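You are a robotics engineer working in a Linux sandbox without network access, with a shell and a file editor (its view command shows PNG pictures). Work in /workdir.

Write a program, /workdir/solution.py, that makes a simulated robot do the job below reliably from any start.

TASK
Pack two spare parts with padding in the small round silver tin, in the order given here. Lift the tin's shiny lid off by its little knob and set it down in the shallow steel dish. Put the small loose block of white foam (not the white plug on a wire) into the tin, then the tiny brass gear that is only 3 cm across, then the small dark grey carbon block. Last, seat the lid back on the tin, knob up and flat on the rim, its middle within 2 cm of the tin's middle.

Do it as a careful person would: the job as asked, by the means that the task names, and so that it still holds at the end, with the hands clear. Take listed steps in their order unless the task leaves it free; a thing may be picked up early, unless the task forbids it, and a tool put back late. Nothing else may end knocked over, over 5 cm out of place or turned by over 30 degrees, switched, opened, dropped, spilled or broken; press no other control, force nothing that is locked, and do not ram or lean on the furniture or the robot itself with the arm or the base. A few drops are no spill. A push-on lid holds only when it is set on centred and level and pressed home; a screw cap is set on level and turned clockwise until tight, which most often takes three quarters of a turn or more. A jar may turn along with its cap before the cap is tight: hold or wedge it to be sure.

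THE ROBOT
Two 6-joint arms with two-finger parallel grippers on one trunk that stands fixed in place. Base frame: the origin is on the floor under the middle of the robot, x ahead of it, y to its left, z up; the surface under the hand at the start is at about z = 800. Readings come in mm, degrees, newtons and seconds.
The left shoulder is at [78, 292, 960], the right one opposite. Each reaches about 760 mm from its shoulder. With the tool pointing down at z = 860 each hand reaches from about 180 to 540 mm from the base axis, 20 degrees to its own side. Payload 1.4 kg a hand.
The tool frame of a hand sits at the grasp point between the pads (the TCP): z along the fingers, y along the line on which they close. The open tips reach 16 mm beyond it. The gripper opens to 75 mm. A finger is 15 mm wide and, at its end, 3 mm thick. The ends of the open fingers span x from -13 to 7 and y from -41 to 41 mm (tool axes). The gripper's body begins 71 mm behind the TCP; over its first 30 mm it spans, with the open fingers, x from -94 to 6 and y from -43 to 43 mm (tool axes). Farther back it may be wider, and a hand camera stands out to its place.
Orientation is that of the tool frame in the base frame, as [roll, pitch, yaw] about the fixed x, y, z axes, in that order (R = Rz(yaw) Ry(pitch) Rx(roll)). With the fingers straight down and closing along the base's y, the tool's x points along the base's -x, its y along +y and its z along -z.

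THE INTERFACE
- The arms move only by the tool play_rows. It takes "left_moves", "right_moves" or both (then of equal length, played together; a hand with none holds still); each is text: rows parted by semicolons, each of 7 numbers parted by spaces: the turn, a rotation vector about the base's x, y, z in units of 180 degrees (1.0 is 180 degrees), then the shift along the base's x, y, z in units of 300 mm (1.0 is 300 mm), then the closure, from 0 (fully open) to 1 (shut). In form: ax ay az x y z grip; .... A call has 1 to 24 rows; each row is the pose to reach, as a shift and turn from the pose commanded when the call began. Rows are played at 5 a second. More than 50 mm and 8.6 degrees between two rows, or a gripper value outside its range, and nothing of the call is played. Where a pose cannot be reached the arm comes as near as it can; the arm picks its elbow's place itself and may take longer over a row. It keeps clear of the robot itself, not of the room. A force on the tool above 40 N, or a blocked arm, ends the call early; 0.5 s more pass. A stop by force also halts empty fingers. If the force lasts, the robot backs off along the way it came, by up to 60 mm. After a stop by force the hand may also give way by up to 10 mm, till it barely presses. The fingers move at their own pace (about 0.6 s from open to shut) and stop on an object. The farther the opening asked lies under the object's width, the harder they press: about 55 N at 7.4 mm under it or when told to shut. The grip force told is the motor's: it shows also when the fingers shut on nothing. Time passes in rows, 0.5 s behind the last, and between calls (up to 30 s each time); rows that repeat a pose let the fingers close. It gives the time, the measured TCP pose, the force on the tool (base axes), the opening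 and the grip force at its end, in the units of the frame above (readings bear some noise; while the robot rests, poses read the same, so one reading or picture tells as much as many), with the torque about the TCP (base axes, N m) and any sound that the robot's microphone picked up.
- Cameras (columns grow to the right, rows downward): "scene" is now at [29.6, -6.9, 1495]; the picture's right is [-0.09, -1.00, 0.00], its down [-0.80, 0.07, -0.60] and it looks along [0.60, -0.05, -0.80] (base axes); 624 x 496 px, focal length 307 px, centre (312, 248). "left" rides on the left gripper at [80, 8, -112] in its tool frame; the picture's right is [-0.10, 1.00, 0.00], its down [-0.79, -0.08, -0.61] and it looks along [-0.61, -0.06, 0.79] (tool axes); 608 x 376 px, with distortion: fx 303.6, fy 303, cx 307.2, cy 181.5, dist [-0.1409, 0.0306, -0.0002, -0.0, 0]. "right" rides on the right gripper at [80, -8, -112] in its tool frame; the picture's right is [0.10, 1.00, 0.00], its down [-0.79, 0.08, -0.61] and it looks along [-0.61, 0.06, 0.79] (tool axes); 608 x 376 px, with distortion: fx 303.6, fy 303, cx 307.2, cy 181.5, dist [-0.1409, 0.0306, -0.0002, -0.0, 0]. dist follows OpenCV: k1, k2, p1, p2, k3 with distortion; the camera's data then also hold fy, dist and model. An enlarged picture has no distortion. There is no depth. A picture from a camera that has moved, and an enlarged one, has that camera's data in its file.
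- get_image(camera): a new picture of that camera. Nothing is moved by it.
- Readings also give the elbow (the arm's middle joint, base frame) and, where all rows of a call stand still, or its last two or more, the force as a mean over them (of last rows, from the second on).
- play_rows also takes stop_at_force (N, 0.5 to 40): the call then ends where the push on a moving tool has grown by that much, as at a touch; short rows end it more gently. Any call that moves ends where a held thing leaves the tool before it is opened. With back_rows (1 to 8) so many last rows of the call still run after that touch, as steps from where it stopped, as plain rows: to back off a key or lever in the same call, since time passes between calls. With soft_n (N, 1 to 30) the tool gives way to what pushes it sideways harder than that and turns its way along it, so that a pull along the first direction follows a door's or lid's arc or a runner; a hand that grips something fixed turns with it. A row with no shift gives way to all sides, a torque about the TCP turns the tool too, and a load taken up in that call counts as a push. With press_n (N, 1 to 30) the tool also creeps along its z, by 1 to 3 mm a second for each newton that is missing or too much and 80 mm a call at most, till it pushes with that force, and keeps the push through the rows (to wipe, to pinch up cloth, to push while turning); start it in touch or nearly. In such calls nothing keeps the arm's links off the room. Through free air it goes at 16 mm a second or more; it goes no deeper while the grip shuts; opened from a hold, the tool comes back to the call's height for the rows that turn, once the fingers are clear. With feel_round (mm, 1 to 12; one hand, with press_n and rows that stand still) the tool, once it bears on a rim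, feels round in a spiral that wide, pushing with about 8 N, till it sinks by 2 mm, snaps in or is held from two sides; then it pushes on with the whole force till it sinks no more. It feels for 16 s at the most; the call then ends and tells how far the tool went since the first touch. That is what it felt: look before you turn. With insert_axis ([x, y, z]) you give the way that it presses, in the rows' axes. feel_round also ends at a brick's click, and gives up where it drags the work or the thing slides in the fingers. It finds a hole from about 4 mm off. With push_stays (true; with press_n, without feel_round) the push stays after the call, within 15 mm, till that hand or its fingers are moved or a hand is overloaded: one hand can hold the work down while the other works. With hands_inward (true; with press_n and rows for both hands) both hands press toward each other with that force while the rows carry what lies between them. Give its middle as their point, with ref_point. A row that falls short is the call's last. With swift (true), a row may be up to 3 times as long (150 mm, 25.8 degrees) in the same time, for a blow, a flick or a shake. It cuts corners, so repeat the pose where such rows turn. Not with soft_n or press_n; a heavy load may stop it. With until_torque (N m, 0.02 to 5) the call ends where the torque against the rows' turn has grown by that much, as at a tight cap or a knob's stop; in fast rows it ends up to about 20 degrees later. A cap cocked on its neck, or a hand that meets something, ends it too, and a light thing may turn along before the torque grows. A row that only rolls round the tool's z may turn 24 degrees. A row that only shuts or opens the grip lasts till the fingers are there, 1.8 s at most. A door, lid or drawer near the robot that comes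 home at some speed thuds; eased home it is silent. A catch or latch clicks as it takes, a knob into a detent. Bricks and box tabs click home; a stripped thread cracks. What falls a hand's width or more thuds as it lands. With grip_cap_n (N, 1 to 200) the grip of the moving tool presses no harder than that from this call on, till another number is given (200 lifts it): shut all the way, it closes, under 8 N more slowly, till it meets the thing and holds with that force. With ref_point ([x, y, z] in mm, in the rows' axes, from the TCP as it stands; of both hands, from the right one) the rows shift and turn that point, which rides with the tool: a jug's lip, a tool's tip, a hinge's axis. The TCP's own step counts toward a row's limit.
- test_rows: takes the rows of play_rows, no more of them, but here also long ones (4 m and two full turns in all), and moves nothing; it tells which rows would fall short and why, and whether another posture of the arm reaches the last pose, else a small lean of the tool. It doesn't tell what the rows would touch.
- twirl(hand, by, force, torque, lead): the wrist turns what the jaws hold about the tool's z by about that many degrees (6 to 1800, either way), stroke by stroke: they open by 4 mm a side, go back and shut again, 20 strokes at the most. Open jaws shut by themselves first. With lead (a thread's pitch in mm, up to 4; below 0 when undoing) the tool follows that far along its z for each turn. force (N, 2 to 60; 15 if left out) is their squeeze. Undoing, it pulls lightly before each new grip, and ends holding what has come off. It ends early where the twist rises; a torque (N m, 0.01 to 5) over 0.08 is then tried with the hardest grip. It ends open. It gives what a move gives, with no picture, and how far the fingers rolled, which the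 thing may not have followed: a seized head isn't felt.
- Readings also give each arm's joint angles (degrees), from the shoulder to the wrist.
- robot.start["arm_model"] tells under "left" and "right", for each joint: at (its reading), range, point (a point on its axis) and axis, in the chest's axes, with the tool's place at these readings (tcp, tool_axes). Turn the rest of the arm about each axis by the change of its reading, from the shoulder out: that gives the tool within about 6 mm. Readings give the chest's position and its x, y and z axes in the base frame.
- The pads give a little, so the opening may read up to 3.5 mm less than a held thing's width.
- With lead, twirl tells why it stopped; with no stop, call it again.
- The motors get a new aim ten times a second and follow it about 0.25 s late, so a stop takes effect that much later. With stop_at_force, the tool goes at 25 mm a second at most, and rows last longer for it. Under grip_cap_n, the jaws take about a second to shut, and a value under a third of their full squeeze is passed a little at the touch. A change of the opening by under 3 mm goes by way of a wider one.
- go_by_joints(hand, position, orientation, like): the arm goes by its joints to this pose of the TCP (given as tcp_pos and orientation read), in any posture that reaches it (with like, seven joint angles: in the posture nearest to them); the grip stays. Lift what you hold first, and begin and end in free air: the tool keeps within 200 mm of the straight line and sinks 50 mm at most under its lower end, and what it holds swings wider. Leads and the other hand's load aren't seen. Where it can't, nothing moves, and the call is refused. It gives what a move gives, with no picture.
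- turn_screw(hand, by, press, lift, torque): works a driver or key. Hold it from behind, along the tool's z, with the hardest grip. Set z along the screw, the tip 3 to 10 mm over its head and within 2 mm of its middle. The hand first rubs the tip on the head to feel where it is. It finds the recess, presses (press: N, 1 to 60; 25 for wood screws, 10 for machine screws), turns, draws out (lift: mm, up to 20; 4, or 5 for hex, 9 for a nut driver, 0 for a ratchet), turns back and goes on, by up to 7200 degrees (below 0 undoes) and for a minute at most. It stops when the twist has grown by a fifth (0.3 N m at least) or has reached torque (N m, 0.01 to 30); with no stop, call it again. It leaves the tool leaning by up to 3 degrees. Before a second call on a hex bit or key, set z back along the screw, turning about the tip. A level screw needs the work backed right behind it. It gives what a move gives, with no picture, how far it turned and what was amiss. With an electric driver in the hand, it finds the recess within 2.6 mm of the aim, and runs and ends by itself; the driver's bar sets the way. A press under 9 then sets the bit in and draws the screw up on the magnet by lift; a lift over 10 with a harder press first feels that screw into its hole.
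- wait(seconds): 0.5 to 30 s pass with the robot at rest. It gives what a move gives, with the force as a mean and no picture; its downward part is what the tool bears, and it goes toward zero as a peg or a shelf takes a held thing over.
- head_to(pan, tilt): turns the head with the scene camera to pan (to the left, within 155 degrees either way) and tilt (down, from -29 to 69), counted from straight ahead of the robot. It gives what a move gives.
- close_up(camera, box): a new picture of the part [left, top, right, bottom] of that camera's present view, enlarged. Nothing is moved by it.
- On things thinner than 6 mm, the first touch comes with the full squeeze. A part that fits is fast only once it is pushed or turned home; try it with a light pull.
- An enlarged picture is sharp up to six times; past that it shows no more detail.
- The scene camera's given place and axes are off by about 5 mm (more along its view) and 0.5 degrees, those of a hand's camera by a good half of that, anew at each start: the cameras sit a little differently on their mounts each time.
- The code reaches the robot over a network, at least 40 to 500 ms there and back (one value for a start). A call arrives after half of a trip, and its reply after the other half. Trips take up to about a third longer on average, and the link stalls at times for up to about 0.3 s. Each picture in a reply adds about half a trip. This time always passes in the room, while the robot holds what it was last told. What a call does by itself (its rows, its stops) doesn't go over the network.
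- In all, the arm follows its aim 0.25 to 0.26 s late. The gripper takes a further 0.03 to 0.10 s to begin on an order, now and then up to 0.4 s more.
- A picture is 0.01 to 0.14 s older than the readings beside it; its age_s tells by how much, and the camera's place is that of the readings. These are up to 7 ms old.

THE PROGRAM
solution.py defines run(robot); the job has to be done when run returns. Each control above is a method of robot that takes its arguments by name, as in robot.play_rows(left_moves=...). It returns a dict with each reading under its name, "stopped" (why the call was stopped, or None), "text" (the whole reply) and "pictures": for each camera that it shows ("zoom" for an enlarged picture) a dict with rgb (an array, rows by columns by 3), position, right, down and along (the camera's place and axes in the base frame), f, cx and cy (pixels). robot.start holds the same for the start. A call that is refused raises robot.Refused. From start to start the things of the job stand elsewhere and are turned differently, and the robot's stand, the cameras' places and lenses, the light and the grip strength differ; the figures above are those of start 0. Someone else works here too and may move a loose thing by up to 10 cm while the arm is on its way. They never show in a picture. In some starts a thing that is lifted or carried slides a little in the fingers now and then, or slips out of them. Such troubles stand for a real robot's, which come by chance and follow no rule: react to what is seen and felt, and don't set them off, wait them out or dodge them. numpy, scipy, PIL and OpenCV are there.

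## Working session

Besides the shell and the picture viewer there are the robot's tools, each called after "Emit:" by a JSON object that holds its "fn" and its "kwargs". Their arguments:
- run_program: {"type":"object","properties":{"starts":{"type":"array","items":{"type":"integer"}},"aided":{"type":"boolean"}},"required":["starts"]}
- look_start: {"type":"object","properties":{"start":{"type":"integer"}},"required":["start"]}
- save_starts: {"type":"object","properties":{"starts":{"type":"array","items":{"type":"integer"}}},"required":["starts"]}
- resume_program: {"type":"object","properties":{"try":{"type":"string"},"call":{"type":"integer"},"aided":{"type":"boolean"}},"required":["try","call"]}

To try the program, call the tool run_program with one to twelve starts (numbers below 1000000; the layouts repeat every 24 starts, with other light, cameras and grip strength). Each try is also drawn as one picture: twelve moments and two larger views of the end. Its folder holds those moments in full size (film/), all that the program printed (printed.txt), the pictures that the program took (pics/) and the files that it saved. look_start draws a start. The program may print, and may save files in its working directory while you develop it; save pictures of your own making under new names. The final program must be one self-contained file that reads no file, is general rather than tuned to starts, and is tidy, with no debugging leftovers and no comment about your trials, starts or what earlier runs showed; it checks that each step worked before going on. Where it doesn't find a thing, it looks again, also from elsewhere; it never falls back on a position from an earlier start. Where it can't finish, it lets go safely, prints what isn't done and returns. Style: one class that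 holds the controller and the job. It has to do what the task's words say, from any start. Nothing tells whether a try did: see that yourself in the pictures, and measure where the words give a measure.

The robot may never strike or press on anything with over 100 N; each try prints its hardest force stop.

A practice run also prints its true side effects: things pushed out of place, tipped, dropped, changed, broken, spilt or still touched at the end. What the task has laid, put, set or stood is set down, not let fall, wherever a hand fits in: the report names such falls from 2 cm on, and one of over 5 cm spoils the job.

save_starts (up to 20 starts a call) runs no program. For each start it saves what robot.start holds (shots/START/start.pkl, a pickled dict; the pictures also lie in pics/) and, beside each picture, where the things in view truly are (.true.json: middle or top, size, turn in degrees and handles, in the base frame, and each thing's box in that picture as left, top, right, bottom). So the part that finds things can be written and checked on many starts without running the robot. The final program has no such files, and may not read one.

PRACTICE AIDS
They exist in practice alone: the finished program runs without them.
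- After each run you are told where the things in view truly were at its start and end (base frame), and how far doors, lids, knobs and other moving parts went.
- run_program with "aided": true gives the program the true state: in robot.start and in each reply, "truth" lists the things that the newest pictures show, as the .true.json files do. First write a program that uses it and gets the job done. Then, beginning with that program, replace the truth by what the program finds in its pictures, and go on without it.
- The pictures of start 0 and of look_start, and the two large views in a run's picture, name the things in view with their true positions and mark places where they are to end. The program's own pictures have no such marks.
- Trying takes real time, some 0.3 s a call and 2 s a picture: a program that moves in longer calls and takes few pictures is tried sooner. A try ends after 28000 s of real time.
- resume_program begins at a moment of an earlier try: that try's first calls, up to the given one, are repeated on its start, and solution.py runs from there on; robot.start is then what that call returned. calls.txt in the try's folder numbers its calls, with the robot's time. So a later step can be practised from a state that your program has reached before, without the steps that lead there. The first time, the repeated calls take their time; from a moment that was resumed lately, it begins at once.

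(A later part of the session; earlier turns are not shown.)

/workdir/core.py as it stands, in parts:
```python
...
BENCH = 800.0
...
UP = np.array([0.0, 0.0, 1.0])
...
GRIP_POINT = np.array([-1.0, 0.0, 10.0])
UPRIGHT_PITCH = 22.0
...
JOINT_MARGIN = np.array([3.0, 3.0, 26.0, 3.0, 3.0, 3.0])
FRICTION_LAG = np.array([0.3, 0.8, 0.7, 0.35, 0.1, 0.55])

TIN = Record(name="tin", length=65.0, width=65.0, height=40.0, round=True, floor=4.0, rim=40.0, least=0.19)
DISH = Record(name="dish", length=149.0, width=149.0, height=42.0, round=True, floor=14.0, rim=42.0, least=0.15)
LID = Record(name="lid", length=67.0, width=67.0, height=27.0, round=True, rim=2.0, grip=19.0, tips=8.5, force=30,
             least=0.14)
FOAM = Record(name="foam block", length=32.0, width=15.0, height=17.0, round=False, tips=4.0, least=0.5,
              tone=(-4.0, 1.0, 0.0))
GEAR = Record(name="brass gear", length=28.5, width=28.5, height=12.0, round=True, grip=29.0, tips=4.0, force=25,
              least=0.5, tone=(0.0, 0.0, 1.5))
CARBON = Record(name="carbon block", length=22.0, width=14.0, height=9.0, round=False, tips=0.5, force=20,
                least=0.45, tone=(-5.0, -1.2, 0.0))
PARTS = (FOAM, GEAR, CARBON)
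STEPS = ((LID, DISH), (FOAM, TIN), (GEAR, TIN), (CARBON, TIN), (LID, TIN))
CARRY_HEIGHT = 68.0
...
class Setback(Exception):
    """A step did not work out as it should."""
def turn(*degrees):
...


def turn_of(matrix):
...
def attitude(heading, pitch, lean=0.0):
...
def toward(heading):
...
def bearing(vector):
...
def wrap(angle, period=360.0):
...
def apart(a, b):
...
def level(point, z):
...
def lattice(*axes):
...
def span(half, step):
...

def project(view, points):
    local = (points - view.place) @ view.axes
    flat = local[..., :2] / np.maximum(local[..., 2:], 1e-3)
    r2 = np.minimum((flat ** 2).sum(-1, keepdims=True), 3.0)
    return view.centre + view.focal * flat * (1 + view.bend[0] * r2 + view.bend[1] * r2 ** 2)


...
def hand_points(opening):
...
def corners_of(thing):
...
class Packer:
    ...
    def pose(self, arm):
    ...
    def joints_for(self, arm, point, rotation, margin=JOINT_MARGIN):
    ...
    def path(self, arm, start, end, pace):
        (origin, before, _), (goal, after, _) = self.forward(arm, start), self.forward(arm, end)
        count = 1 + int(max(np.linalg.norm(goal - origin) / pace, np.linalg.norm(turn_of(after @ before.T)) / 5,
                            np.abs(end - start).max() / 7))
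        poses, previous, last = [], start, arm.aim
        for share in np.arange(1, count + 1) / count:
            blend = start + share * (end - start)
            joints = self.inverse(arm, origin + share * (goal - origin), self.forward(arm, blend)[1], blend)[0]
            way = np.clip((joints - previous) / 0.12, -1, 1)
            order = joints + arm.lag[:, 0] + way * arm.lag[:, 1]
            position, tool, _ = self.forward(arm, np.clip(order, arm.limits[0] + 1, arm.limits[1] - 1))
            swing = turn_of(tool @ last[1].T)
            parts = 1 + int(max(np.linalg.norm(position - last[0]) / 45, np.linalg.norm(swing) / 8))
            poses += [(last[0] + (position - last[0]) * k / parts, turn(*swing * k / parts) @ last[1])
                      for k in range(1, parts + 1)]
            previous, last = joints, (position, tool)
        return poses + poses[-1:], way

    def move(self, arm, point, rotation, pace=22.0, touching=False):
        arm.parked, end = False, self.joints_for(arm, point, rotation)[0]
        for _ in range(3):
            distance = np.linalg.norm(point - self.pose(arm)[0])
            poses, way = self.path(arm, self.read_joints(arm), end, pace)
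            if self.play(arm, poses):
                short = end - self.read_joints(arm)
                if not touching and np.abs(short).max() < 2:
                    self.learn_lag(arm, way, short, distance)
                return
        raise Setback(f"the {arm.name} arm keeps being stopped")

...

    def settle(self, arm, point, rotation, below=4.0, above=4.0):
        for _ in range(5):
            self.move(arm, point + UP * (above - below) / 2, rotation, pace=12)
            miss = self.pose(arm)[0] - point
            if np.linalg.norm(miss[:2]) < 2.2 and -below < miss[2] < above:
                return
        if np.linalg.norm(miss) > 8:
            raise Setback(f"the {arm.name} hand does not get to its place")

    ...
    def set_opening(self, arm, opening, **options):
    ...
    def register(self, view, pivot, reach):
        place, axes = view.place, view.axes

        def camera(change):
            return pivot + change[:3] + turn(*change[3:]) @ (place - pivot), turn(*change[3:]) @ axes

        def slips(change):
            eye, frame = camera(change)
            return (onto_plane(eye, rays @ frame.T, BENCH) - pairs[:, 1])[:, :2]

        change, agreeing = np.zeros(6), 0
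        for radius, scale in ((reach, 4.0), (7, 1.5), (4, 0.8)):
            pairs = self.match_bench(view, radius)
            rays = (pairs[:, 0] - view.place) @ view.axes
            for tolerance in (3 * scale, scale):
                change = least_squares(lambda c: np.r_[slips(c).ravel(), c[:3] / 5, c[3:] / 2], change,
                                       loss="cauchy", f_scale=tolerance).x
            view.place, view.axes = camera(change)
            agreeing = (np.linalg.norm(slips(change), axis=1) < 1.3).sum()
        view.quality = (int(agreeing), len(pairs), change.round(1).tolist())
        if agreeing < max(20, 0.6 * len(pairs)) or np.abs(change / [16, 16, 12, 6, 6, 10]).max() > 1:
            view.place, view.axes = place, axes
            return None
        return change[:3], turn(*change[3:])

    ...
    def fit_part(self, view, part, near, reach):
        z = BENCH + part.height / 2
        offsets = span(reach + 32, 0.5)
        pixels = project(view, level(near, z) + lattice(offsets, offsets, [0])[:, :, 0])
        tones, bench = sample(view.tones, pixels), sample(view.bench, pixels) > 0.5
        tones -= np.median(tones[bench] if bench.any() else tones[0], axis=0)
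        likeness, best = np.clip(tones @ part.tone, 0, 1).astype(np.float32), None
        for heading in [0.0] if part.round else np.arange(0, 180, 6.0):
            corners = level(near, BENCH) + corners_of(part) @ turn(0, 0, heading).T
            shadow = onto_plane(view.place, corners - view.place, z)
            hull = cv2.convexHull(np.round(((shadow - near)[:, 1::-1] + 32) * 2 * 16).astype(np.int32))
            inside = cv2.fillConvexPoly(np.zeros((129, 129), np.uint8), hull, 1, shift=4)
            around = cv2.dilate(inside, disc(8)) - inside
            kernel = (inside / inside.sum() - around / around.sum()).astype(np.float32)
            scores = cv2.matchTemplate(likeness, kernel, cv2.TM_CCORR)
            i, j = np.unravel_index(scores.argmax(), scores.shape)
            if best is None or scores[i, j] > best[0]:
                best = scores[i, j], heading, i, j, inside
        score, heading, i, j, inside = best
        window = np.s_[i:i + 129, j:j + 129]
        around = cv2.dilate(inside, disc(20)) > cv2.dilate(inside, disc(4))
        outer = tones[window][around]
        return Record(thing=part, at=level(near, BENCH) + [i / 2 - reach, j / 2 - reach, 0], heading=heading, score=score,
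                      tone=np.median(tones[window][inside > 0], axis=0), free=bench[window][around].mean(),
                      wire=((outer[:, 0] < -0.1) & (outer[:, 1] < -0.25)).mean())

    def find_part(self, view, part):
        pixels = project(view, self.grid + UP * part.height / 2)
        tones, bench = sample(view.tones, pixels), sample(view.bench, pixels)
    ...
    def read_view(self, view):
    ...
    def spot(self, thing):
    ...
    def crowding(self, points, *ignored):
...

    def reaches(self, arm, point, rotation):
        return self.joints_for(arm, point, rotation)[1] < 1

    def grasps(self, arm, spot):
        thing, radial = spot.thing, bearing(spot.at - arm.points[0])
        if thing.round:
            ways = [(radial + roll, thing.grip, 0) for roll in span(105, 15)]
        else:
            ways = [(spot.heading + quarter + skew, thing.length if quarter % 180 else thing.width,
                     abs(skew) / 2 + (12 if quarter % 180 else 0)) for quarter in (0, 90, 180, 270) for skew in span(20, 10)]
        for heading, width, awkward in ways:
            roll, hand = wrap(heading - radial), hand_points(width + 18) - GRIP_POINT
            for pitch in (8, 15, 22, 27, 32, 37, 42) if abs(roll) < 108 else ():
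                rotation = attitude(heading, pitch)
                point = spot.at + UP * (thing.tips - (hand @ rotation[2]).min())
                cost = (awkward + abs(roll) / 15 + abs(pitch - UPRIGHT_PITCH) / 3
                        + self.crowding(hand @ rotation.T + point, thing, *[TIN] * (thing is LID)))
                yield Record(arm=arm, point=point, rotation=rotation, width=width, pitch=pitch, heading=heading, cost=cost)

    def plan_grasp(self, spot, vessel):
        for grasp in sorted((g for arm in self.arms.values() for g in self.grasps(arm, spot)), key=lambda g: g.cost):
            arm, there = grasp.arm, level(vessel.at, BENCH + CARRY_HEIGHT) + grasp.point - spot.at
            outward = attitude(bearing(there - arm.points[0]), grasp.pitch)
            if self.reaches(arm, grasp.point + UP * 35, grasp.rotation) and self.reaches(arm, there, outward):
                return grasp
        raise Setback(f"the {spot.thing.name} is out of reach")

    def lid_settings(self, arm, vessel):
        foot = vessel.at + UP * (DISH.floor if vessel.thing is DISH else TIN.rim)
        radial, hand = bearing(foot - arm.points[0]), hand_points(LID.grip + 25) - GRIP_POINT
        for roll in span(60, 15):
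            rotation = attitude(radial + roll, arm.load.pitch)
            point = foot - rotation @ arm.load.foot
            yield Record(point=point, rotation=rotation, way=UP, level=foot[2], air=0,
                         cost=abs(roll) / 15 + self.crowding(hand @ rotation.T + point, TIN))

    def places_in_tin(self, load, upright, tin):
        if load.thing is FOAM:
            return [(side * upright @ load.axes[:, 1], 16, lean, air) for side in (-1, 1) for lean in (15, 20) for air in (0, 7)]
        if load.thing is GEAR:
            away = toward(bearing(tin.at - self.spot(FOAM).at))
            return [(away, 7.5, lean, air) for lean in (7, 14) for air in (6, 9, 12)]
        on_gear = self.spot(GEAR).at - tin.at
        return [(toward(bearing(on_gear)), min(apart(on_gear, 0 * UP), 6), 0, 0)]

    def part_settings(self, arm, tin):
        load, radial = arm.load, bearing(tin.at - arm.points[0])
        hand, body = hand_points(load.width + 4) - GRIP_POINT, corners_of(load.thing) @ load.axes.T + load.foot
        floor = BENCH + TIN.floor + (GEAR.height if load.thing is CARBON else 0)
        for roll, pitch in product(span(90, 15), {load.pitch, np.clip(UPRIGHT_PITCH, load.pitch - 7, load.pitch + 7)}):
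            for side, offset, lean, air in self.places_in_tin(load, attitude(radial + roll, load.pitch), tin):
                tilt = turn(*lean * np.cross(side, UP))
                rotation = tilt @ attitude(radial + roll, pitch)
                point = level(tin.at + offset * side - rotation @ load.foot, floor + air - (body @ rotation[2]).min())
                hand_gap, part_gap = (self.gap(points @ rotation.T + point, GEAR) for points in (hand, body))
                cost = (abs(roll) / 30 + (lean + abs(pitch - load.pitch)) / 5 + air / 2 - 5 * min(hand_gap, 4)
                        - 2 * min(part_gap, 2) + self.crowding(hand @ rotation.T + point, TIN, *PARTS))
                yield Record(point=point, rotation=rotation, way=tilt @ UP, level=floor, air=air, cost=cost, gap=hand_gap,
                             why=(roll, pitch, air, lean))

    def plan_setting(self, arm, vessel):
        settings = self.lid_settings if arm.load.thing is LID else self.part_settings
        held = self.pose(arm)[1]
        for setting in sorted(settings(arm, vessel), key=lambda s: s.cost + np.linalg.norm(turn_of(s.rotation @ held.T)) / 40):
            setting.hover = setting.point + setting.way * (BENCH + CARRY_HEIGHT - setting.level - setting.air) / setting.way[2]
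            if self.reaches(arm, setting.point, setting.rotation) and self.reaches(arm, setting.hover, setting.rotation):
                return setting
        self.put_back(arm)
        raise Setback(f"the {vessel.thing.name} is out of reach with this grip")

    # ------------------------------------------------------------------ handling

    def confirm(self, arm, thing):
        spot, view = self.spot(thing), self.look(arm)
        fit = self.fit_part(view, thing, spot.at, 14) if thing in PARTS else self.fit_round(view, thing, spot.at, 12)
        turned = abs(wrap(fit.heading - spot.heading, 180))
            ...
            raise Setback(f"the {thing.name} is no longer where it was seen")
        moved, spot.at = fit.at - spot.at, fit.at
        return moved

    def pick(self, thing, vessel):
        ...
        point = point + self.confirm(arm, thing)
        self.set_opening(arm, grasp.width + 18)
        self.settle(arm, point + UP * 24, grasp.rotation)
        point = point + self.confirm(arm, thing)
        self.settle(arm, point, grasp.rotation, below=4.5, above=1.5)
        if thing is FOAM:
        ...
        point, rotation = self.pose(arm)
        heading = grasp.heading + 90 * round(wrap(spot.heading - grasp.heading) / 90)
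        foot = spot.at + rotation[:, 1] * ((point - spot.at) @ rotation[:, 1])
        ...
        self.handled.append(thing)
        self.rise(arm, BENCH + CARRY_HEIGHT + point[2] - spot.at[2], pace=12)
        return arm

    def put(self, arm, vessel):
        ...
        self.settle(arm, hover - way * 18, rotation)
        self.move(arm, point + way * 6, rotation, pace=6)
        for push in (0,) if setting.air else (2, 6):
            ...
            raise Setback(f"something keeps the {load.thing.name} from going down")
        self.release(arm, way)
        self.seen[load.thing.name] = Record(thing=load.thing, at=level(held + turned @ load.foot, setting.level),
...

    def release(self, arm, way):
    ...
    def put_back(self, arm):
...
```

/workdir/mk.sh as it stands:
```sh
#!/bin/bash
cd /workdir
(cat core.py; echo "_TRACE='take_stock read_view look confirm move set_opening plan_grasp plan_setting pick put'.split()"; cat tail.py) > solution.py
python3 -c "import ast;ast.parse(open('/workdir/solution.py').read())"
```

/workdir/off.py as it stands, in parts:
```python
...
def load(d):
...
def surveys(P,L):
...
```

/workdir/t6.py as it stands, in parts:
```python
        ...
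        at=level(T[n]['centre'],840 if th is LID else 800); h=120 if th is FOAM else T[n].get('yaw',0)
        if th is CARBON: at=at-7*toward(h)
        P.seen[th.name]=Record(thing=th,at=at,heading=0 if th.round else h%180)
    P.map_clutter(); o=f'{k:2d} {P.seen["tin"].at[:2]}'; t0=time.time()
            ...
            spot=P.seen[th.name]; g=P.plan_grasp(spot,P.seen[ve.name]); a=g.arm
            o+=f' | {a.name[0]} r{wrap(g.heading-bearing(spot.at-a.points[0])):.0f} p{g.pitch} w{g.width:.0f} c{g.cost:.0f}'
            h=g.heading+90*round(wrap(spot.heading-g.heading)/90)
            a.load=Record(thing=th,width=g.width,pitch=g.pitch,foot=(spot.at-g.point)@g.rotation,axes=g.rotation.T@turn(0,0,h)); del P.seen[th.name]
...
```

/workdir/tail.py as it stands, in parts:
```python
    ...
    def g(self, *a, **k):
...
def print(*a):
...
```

```bash
cd /workdir && python3 - <<'EOF'
s=open('core.py').read()
def rep(a,b,n=1):
    global s
    assert s.count(a)==n,(s.count(a),a)
    s=s.replace(a,b)
rep('if agreeing < max(20, 0.6 * len(pairs)) or np.abs(change / [16, 16, 12, 6, 6, 10]).max() > 1:','if agreeing < max(40, 0.6 * len(pairs)) or np.abs(change / [35, 35, 25, 12, 12, 12]).max() > 1:')
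rep('tips=8.5','tips=7.5'); rep('round=False, tips=4.0','round=False, tips=4.5'); rep('grip=29.0, tips=4.0','grip=29.0, tips=3.5'); rep('tips=0.5','tips=1.0')
rep('PARTS = (FOAM','CARBON_LEAD = np.array([[28.0, -4.0, 5.0], [28.0, 4.0, 5.0]])\nPARTS = (FOAM')
rep('np.linalg.norm(position - last[0]) / 45,','np.linalg.norm(position - last[0]) / min(1.6 * pace, 45),')
rep('''        for _ in range(3):
            distance''','''        for _ in range(12):
            distance''')
rep('''    def settle(self, arm, point, rotation, below=4.0, above=4.0):
        for _ in range(5):
            self.move(arm, point + UP * (above - below) / 2, rotation, pace=12)
            miss = self.pose(arm)[0] - point
            if np.linalg.norm(miss[:2]) < 2.2 and -below < miss[2] < above:
                return
''','''    def settle(self, arm, point, rotation, slack=4.0, pace=12.0):
        for _ in range(5):
            self.move(arm, point, rotation, pace)
            miss, pace = self.pose(arm)[0] - point, 3.0
            if np.linalg.norm(miss[:2]) < 2.2 and abs(miss[2]) < slack:
                return
''')
rep('below=4.5, above=1.5)','slack=2.8, pace=6)')
rep('''        outer = tones[window][around]
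''','''        outer = tones[window][around]
        if part is CARBON:
            along, across = np.moveaxis(lattice(span(32, 0.5), span(32, 0.5)) @ turn(0, 0, heading)[:2, :2], -1, 0)
            copper = np.clip(tones[window][..., 2] - 0.1, 0, 1) * (np.abs(np.abs(along) - 20) < 9) * (np.abs(across) < 8)
            heading += 180 * ((copper * along).sum() < 0)
            self.dbg_lead = (copper[along > 0].sum().round(), copper[along < 0].sum().round())
''')
rep('''    def reaches(self, arm, point, rotation):
        return self.joints_for(arm, point, rotation)[1] < 1
''','''    def strain(self, arm, point, rotation):
        joints, miss = self.joints_for(arm, point, rotation)
        return max(STEADY_ELBOW - joints[2], 0) / 2.5 if miss < 1 else np.inf
''')
rep('FRICTION_LAG = ','STEADY_ELBOW = 50.0\nFRICTION_LAG = ')
rep('''def project(view''','''def cheapest(options, surcharge):
    best, least = None, np.inf
    for option in sorted(options, key=lambda option: option.cost):
        if option.cost >= least:
            break
        option.cost += surcharge(option)
        if option.cost < least:
            best, least = option, option.cost
    return best


def project(view''')
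a=s.index('    def grasps(self'); b=s.index('    def lid_settings')
s=s[:a]+'''    def grasps(self, arm, spot):
        thing, radial = spot.thing, bearing(spot.at - arm.points[0])
        if thing.round:
            ways = [(radial + roll, 0, 0) for roll in span(105, 15)]
        else:
            ways = [(spot.heading + quarter, skew, quarter % 180) for quarter in (0, 90, 180, 270) for skew in span(40, 10)]
        for square, skew, crosswise in ways:
            heading, width = square + skew, thing.grip if thing.round else thing.length if crosswise else thing.width
            roll, opening = wrap(heading - radial), width + 18 + abs(skew) / 4
            hand = hand_points(opening) - GRIP_POINT
            for pitch in (8, 15, 22, 27, 32, 37, 42) if abs(roll) < 108 else ():
                rotation = attitude(heading, pitch)
                point = spot.at + UP * (thing.tips - (hand @ rotation[2]).min())
                cost = (crosswise / 3 + abs(skew) / 3 + abs(roll) / 20 + abs(pitch - UPRIGHT_PITCH) / 3
                        + self.crowding(hand @ rotation.T + point, thing, *[TIN] * (thing is LID)))
                yield Record(arm=arm, point=point, rotation=rotation, width=width, opening=opening, pitch=pitch,
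                             axis=heading - crosswise, cost=cost)

    def plan_grasp(self, spot, vessel):
        def strain(grasp):
            arm, there = grasp.arm, level(vessel.at, BENCH + CARRY_HEIGHT) + grasp.point - spot.at
            outward = attitude(bearing(there - arm.points[0]), grasp.pitch)
            return self.strain(arm, grasp.point + UP * 35, grasp.rotation) + self.strain(arm, there, outward) / 2

        grasp = cheapest([grasp for arm in self.arms.values() for grasp in self.grasps(arm, spot)], strain)
        if grasp is None:
            raise Setback(f"the {spot.thing.name} is out of reach")
        return grasp

'''+s[b:]
rep('''        on_gear = self.spot(GEAR).at - tin.at
        return [(toward(bearing(on_gear)), min(apart(on_gear, 0 * UP), 6), 0, 0)]
''','''        return [(-upright @ load.axes[:, 0], 4, 0, 0)]
''')
rep('''        hand, body = hand_points(load.width + 4) - GRIP_POINT, corners_of(load.thing) @ load.axes.T + load.foot
''','''        outline = np.r_[corners_of(CARBON), CARBON_LEAD] if load.thing is CARBON else corners_of(load.thing)
        hand, body = hand_points(load.width + 4) - GRIP_POINT, outline @ load.axes.T + load.foot
''')
a=s.index('    def plan_setting'); b=s.index('    # ------------------------------------------------------------------ handling')
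s=s[:a]+'''    def plan_setting(self, arm, vessel):
        def strain(setting):
            rise = BENCH + CARRY_HEIGHT - setting.level - setting.air
            setting.hover = setting.point + setting.way * rise / setting.way[2]
            return (np.linalg.norm(turn_of(setting.rotation @ self.pose(arm)[1].T)) / 40
                    + max(self.strain(arm, point, setting.rotation) for point in (setting.point, setting.hover)) / 2)

        setting = cheapest((self.lid_settings if arm.load.thing is LID else self.part_settings)(arm, vessel), strain)
        if setting is None:
            self.put_back(arm)
            raise Setback(f"the {vessel.thing.name} is out of reach with this grip")
        return setting

'''+s[b:]
rep('moved, spot.at = fit.at - spot.at, fit.at','moved, spot.at, spot.heading = fit.at - spot.at, fit.at, fit.heading')
rep('self.set_opening(arm, grasp.width + 18)','self.set_opening(arm, grasp.opening)',2)
rep('heading = grasp.heading + 90 * round(wrap(spot.heading - grasp.heading) / 90)','heading = grasp.axis + 180 * round((spot.heading - grasp.axis) / 180)')
rep('point[2] - spot.at[2], pace=12)','point[2] - spot.at[2], pace=16)')
a=s.index('        self.move(arm, point + way * 6, rotation, pace=6)'); b=s.index('        self.release(arm, way)')
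s=s[:a]+'''        for height in (6, 0) if setting.air else (6, -2, -6):
            self.move(arm, point + way * height, rotation, pace=5, touching=True)
            held, turned = self.pose(arm)
            if apart(held, point + way * height) > 9 or held[2] > point[2] + height + (15 if load.thing is LID else 18):
                self.move(arm, hover, rotation, pace=8)
                raise Setback(f"something keeps the {load.thing.name} from going down")
            if height < 0 and held[2] < point[2] + 2:
                break
'''+s[b:]
open('core.py','w').write(s)
t=open('t6.py').read()
t=t.replace("r{wrap(g.heading-bearing(spot.at-a.points[0])):.0f}","r{wrap(bearing(-g.rotation[:,0])-bearing(spot.at-a.points[0])):.0f} o{g.opening-g.width:.0f} e{P.joints_for(a,g.point,g.rotation)[0][2]:.0f}").replace("h=g.heading+90*round(wrap(spot.heading-g.heading)/90)","h=g.axis+180*round((spot.heading-g.axis)/180)").replace("heading=0 if th.round else h%180","heading=0 if th.round else h").replace("at=at-7*toward(h)","at=at-8.5*toward(h)")
open('t6.py','w').write(t)
EOF
./mk.sh; nproc; cat > t12.py <<'EOF'
from off import *
import glob
for d in sorted(glob.glob('runs/011_*')+glob.glob('runs/010_*')):
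    P,st,L=load(d); T=[t for t in st['truth'] if t['name']=='carbon brush']
    for i,v,r in surveys(P,L):
        T=T or [t for t in r['truth'] if t['name']=='carbon brush']
        f=P.read_view(v).get(CARBON.name)
        if f: P.fit_part(v,CARBON,f.at,3); print(d,T[0]['yaw'],f.heading,P.dbg_lead,round(f.score,2))
        break
EOF
(python3 t12.py > o12.txt &) ; (python3 t6.py 0 1 2 3 4 5 6 7 > o1.txt & python3 t6.py 8 9 10 11 12 13 14 15 > o2.txt & python3 t6.py 16 17 18 19 20 21 22 23 > o3.txt; wait); cat o12.txt o1.txt o2.txt o3.txt
```

```text
2
runs/010_start1 44.0 48.0 (np.float32(164.0), np.float32(0.0)) 0.65
runs/010_start11 -174.0 186.0 (np.float32(2.0), np.float32(212.0)) 0.63
runs/010_start13 -87.0 270.0 (np.float32(0.0), np.float32(175.0)) 0.68
runs/010_start16 177.0 174.0 (np.float32(194.0), np.float32(2.0)) 0.63
runs/010_start18 42.0 42.0 (np.float32(147.0), np.float32(1.0)) 0.61
runs/010_start5 61.0 60.0 (np.float32(132.0), np.float32(0.0)) 0.65
runs/010_start8 5.0 6.0 (np.float32(190.0), np.float32(1.0)) 0.59
runs/010_start9 51.0 54.0 (np.float32(168.0), np.float32(3.0)) 0.62
runs/011_start1 44.0 48.0 (np.float32(153.0), np.float32(1.0)) 0.68
runs/011_start18 42.0 42.0 (np.float32(145.0), np.float32(1.0)) 0.62
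runs/011_start5 61.0 60.0 (np.float32(123.0), np.float32(1.0)) 0.66
runs/011_start8 5.0 0.0 (np.float32(177.0), np.float32(1.0)) 0.56
 0 [410.   0.] | r r0 o18 e95 p27 w19 c2 | l r-6 o18 e59 p22 w15 c0 (0,22,a7,20 g4.7) | l r0 o18 e129 p22 w29 c0 (90,22,a9,14 g4.8) | l r71 o18 e81 p22 w14 c4 (-90,22,a0,0 g6.2) | r r0 o18 e58 p27 w19 c2
 1 [410. -50.] | r r0 o18 e98 p22 w19 c1 | l r-3 o18 e60 p32 w15 c3 (0,25,a0,20 g3.7) | l r0 o18 e102 p22 w29 c0 (-75,22,a12,14 g4.6) | r r4 o18 e52 p27 w14 c3 (0,22,a0,0 g-0.9) | r r0 o18 e58 p22 w19 c0
 2 [410.   0.] | r r0 o18 e95 p27 w19 c2 | l r-6 o18 e59 p22 w15 c0 (0,22,a7,20 g4.7) | l r0 o18 e115 p22 w29 c0 (-90,22,a9,7 g3.7) | l r-47 o18 e120 p22 w14 c2 (-90,22,a0,0 g6.2) | r r0 o18 e58 p27 w19 c2
 3 [410.   0.] | r r0 o18 e95 p27 w19 c2 | l r-6 o18 e59 p22 w15 c0 (0,22,a7,20 g4.7) | l r0 o18 e104 p22 w29 c0 (90,22,a9,14 g4.8) | l r6 o18 e80 p22 w14 c0 (-90,22,a0,0 g6.2) | r r0 o18 e58 p27 w19 c2
 4 [410.   0.] | r r0 o18 e95 p27 w19 c2 | l r-6 o18 e59 p22 w15 c0 (0,22,a7,20 g4.7) | l r0 o18 e108 p22 w29 c0 (90,22,a9,14 g4.8) | l r27 o18 e88 p32 w14 c5 (90,25,a0,0 g5.6) | r r0 o18 e58 p27 w19 c2
 5 [460.   0.] | l r0 o18 e98 p37 w19 c6 | l r-10 o18 e53 p27 w15 c3 (0,22,a0,20 g4.4) | l r0 o18 e128 p22 w29 c0 (75,22,a12,7 g3.8) | l r53 o23 e51 p37 w14 c16 (-75,30,a0,0 g3.5) | l r0 o18 e54 p37 w19 c6
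 6 [410.   0.] | r r0 o18 e95 p27 w19 c2 | l r-6 o18 e58 p22 w15 c0 (0,22,a7,20 g4.7) | l r0 o18 e108 p22 w29 c0 (90,22,a9,14 g4.8) | l r13 o23 e59 p27 w14 c9 (90,27,a0,0 g5.3) | r r0 o18 e58 p27 w19 c2
 7 [410. -50.] | r r0 o18 e98 p22 w19 c1 | l r-3 o18 e61 p32 w15 c3 (0,25,a0,20 g3.7) | l r0 o18 e106 p22 w29 c0 (75,22,a12,7 g3.8) | r r-4 o18 e57 p27 w14 c2 (0,22,a0,0 g-0.9) | r r0 o18 e58 p22 w19 c0
 8 [360. -50.] | r r0 o18 e109 p22 w19 c0 | l r2 o18 e62 p27 w15 c2 (0,22,a0,20 g4.4) | l r0 o18 e125 p22 w29 c0 (90,22,a9,7 g3.7) | r r-38 o18 e71 p22 w14 c2 (0,22,a0,0 g-0.7) | r r0 o18 e79 p22 w19 c0
 9 [410.   0.] | r r0 o18 e95 p27 w19 c2 | l r-6 o18 e59 p22 w15 c0 (0,22,a7,20 g4.7) | r r15 o18 e74 p22 w29 c1 (0,22,a9,14 g4.8) | l r62 o18 e98 p22 w14 c3 (90,22,a0,0 g6.1) | r r0 o18 e58 p27 w19 c2
10 [410. -50.] | r r0 o18 e98 p22 w19 c1 | l r-3 o18 e61 p32 w15 c3 (0,25,a0,20 g3.7) | l r0 o18 e130 p22 w29 c0 (-75,22,a12,14 g4.6) | l r48 o18 e107 p22 w14 c2 (-90,22,a0,0 g5.7) | r r0 o18 e58 p22 w19 c0
11 [410. -50.] | r r0 o18 e98 p22 w19 c1 | l r-3 o18 e61 p32 w15 c3 (0,25,a0,20 g3.7) | r r-15 o18 e118 p22 w29 c1 (0,22,a12,7 g4.1) | l r35 o18 e66 p22 w14 c2 (75,22,a0,0 g3.7) | r r0 o18 e58 p22 w19 c0
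12 [410. -50.] | r r0 o18 e98 p22 w19 c1 | l r-3 o18 e61 p32 w15 c3 (0,25,a0,20 g3.7) | l r0 o18 e98 p22 w29 c0 (75,22,a12,7 g3.8) | l r-45 o18 e114 p22 w14 c2 (75,22,a0,0 g3.7) | r r0 o18 e58 p22 w19 c0
13 [360.  50.] | l r0 o18 e109 p22 w19 c0 | l r-4 o18 e89 p22 w15 c0 (0,22,a7,20 g4.7) | l r0 o18 e149 p22 w29 c0 (90,22,a9,14 g4.8) | l r-83 o18 e100 p22 w14 c4 (90,22,a0,0 g6.1) | l r0 o18 e66 p22 w19 c0
14 [410.   0.] | l r0 o18 e95 p27 w19 c3 | l r-6 o18 e58 p22 w15 c0 (0,22,a7,20 g4.7) | l r0 o18 e128 p22 w29 c0 (90,22,a9,14 g4.8) | l r61 o18 e60 p22 w14 c3 (-90,22,a0,0 g6.2) | l r0 o18 e54 p27 w19 c3
15 [410. -50.] | r r0 o18 e111 p32 w19 c3 | l r-3 o18 e61 p32 w15 c3 (0,25,a0,20 g3.7) | l r0 o18 e136 p22 w29 c0 (75,22,a12,7 g3.8) | l r0 o18 e93 p22 w14 c0 (75,22,a0,0 g3.7) | l r0 o18 e58 p32 w19 c3
16 [460. -50.] | r r0 o18 e99 p32 w19 c4 | r r-77 o18 e103 p22 w15 c4 (0,22,a7,20 g4.7) | l r0 o18 e89 p22 w29 c0 (-15,22,a12,7 g4.4) | l r17 o18 e62 p27 w14 c3 (-15,22,a0,0 g7.0) | r r0 o18 e58 p32 w19 c3
17 [460.   0.] | r r0 o18 e98 p37 w19 c5 | l r-10 o18 e53 p27 w15 c3 (0,22,a0,20 g4.4) | l r0 o18 e106 p22 w29 c0 (75,22,a12,7 g3.8) | r r37 o18 e79 p22 w14 c2 (15,22,a0,0 g6.1) | r r0 o18 e59 p37 w19 c5
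18 [460. -50.] | r r0 o18 e99 p32 w19 c5 | r r-77 o18 e103 p22 w15 c4 (0,22,a7,20 g4.7) | l r0 o18 e101 p22 w29 c0 (-15,22,a12,7 g4.4) | l r55 o18 e80 p22 w14 c3 (-15,22,a0,0 g-0.9) | r r0 o18 e54 p32 w19 c4
19 [460.   0.] | r r0 o18 e98 p37 w19 c5 | l r-10 o18 e53 p27 w15 c3 (0,22,a0,20 g4.4) | l r0 o18 e82 p22 w29 c0 (75,22,a12,7 g3.8) | l r-25 o18 e88 p22 w14 c1 (-75,22,a0,0 g3.4) | r r0 o18 e59 p37 w19 c5
20 [360. -50.] | r r0 o18 e109 p22 w19 c0 | l r2 o18 e62 p27 w15 c2 (0,22,a0,20 g4.4) | l r0 o18 e146 p22 w29 c0 (90,22,a9,7 g3.7) | l r52 o18 e132 p22 w14 c3 (90,22,a0,0 g5.9) | r r0 o18 e79 p22 w19 c0
21 [410.   0.] | r r0 o18 e95 p27 w19 c2 | l r-6 o18 e59 p22 w15 c0 (0,22,a7,20 g4.7) | l r0 o18 e136 p22 w29 c0 (90,22,a9,14 g4.8) | l r-32 o18 e69 p22 w14 c2 (-90,22,a0,0 g6.2) | r r0 o18 e58 p27 w19 c2
22 [360. -50.] | r r0 o18 e109 p22 w19 c0 | l r2 o18 e62 p27 w15 c2 (0,22,a0,20 g4.4) | l r0 o18 e108 p22 w29 c0 (90,22,a9,7 g3.7) | l r-45 o18 e104 p22 w14 c2 (-90,22,a0,0 g5.8) | r r0 o18 e77 p22 w19 c0
23 [410.   0.] | r r0 o18 e95 p27 w19 c2 | l r-6 o18 e59 p22 w15 c0 (0,22,a7,20 g4.7) | l r0 o18 e102 p22 w29 c0 (90,22,a9,14 g4.8) | l r20 o18 e102 p22 w14 c1 (-90,22,a0,0 g6.2) | r r0 o18 e58 p27 w19 c2
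```

```bash
cd /workdir && python3 - <<'EOF'
s=open('core.py').read()
def rep(a,b,n=1):
    global s
    assert s.count(a)==n,(s.count(a),a)
    s=s.replace(a,b)
rep("return [(-upright @ load.axes[:, 0], 4, 0, 0)]","return [(-upright @ load.axes[:, 0], 4, 0, air) for air in (0, 6)]")
rep("+ air / 2 - 5","+ 0.7 * air - 5")
open('core.py','w').write(s)
EOF
./mk.sh; python3 t6.py 0 7
```

```text
 0 [410.   0.] | r r0 o18 e95 p27 w19 c2 | l r-6 o18 e59 p22 w15 c0 (0,22,a0,20 g3.3) | l r0 o18 e129 p22 w29 c0 (90,22,a9,7 g3.7) | l r71 o18 e81 p22 w14 c4 (90,22,a0,0 g6.2) | r r0 o18 e58 p27 w19 c2
 7 [410. -50.] | r r0 o18 e98 p22 w19 c1 | l r-3 o18 e61 p32 w15 c3 (0,25,a0,20 g3.7) | l r0 o18 e106 p22 w29 c0 (75,22,a12,7 g3.8) | r r-4 o18 e57 p27 w14 c2 (0,22,a6,0 g3.3) | r r0 o18 e58 p22 w19 c0
```

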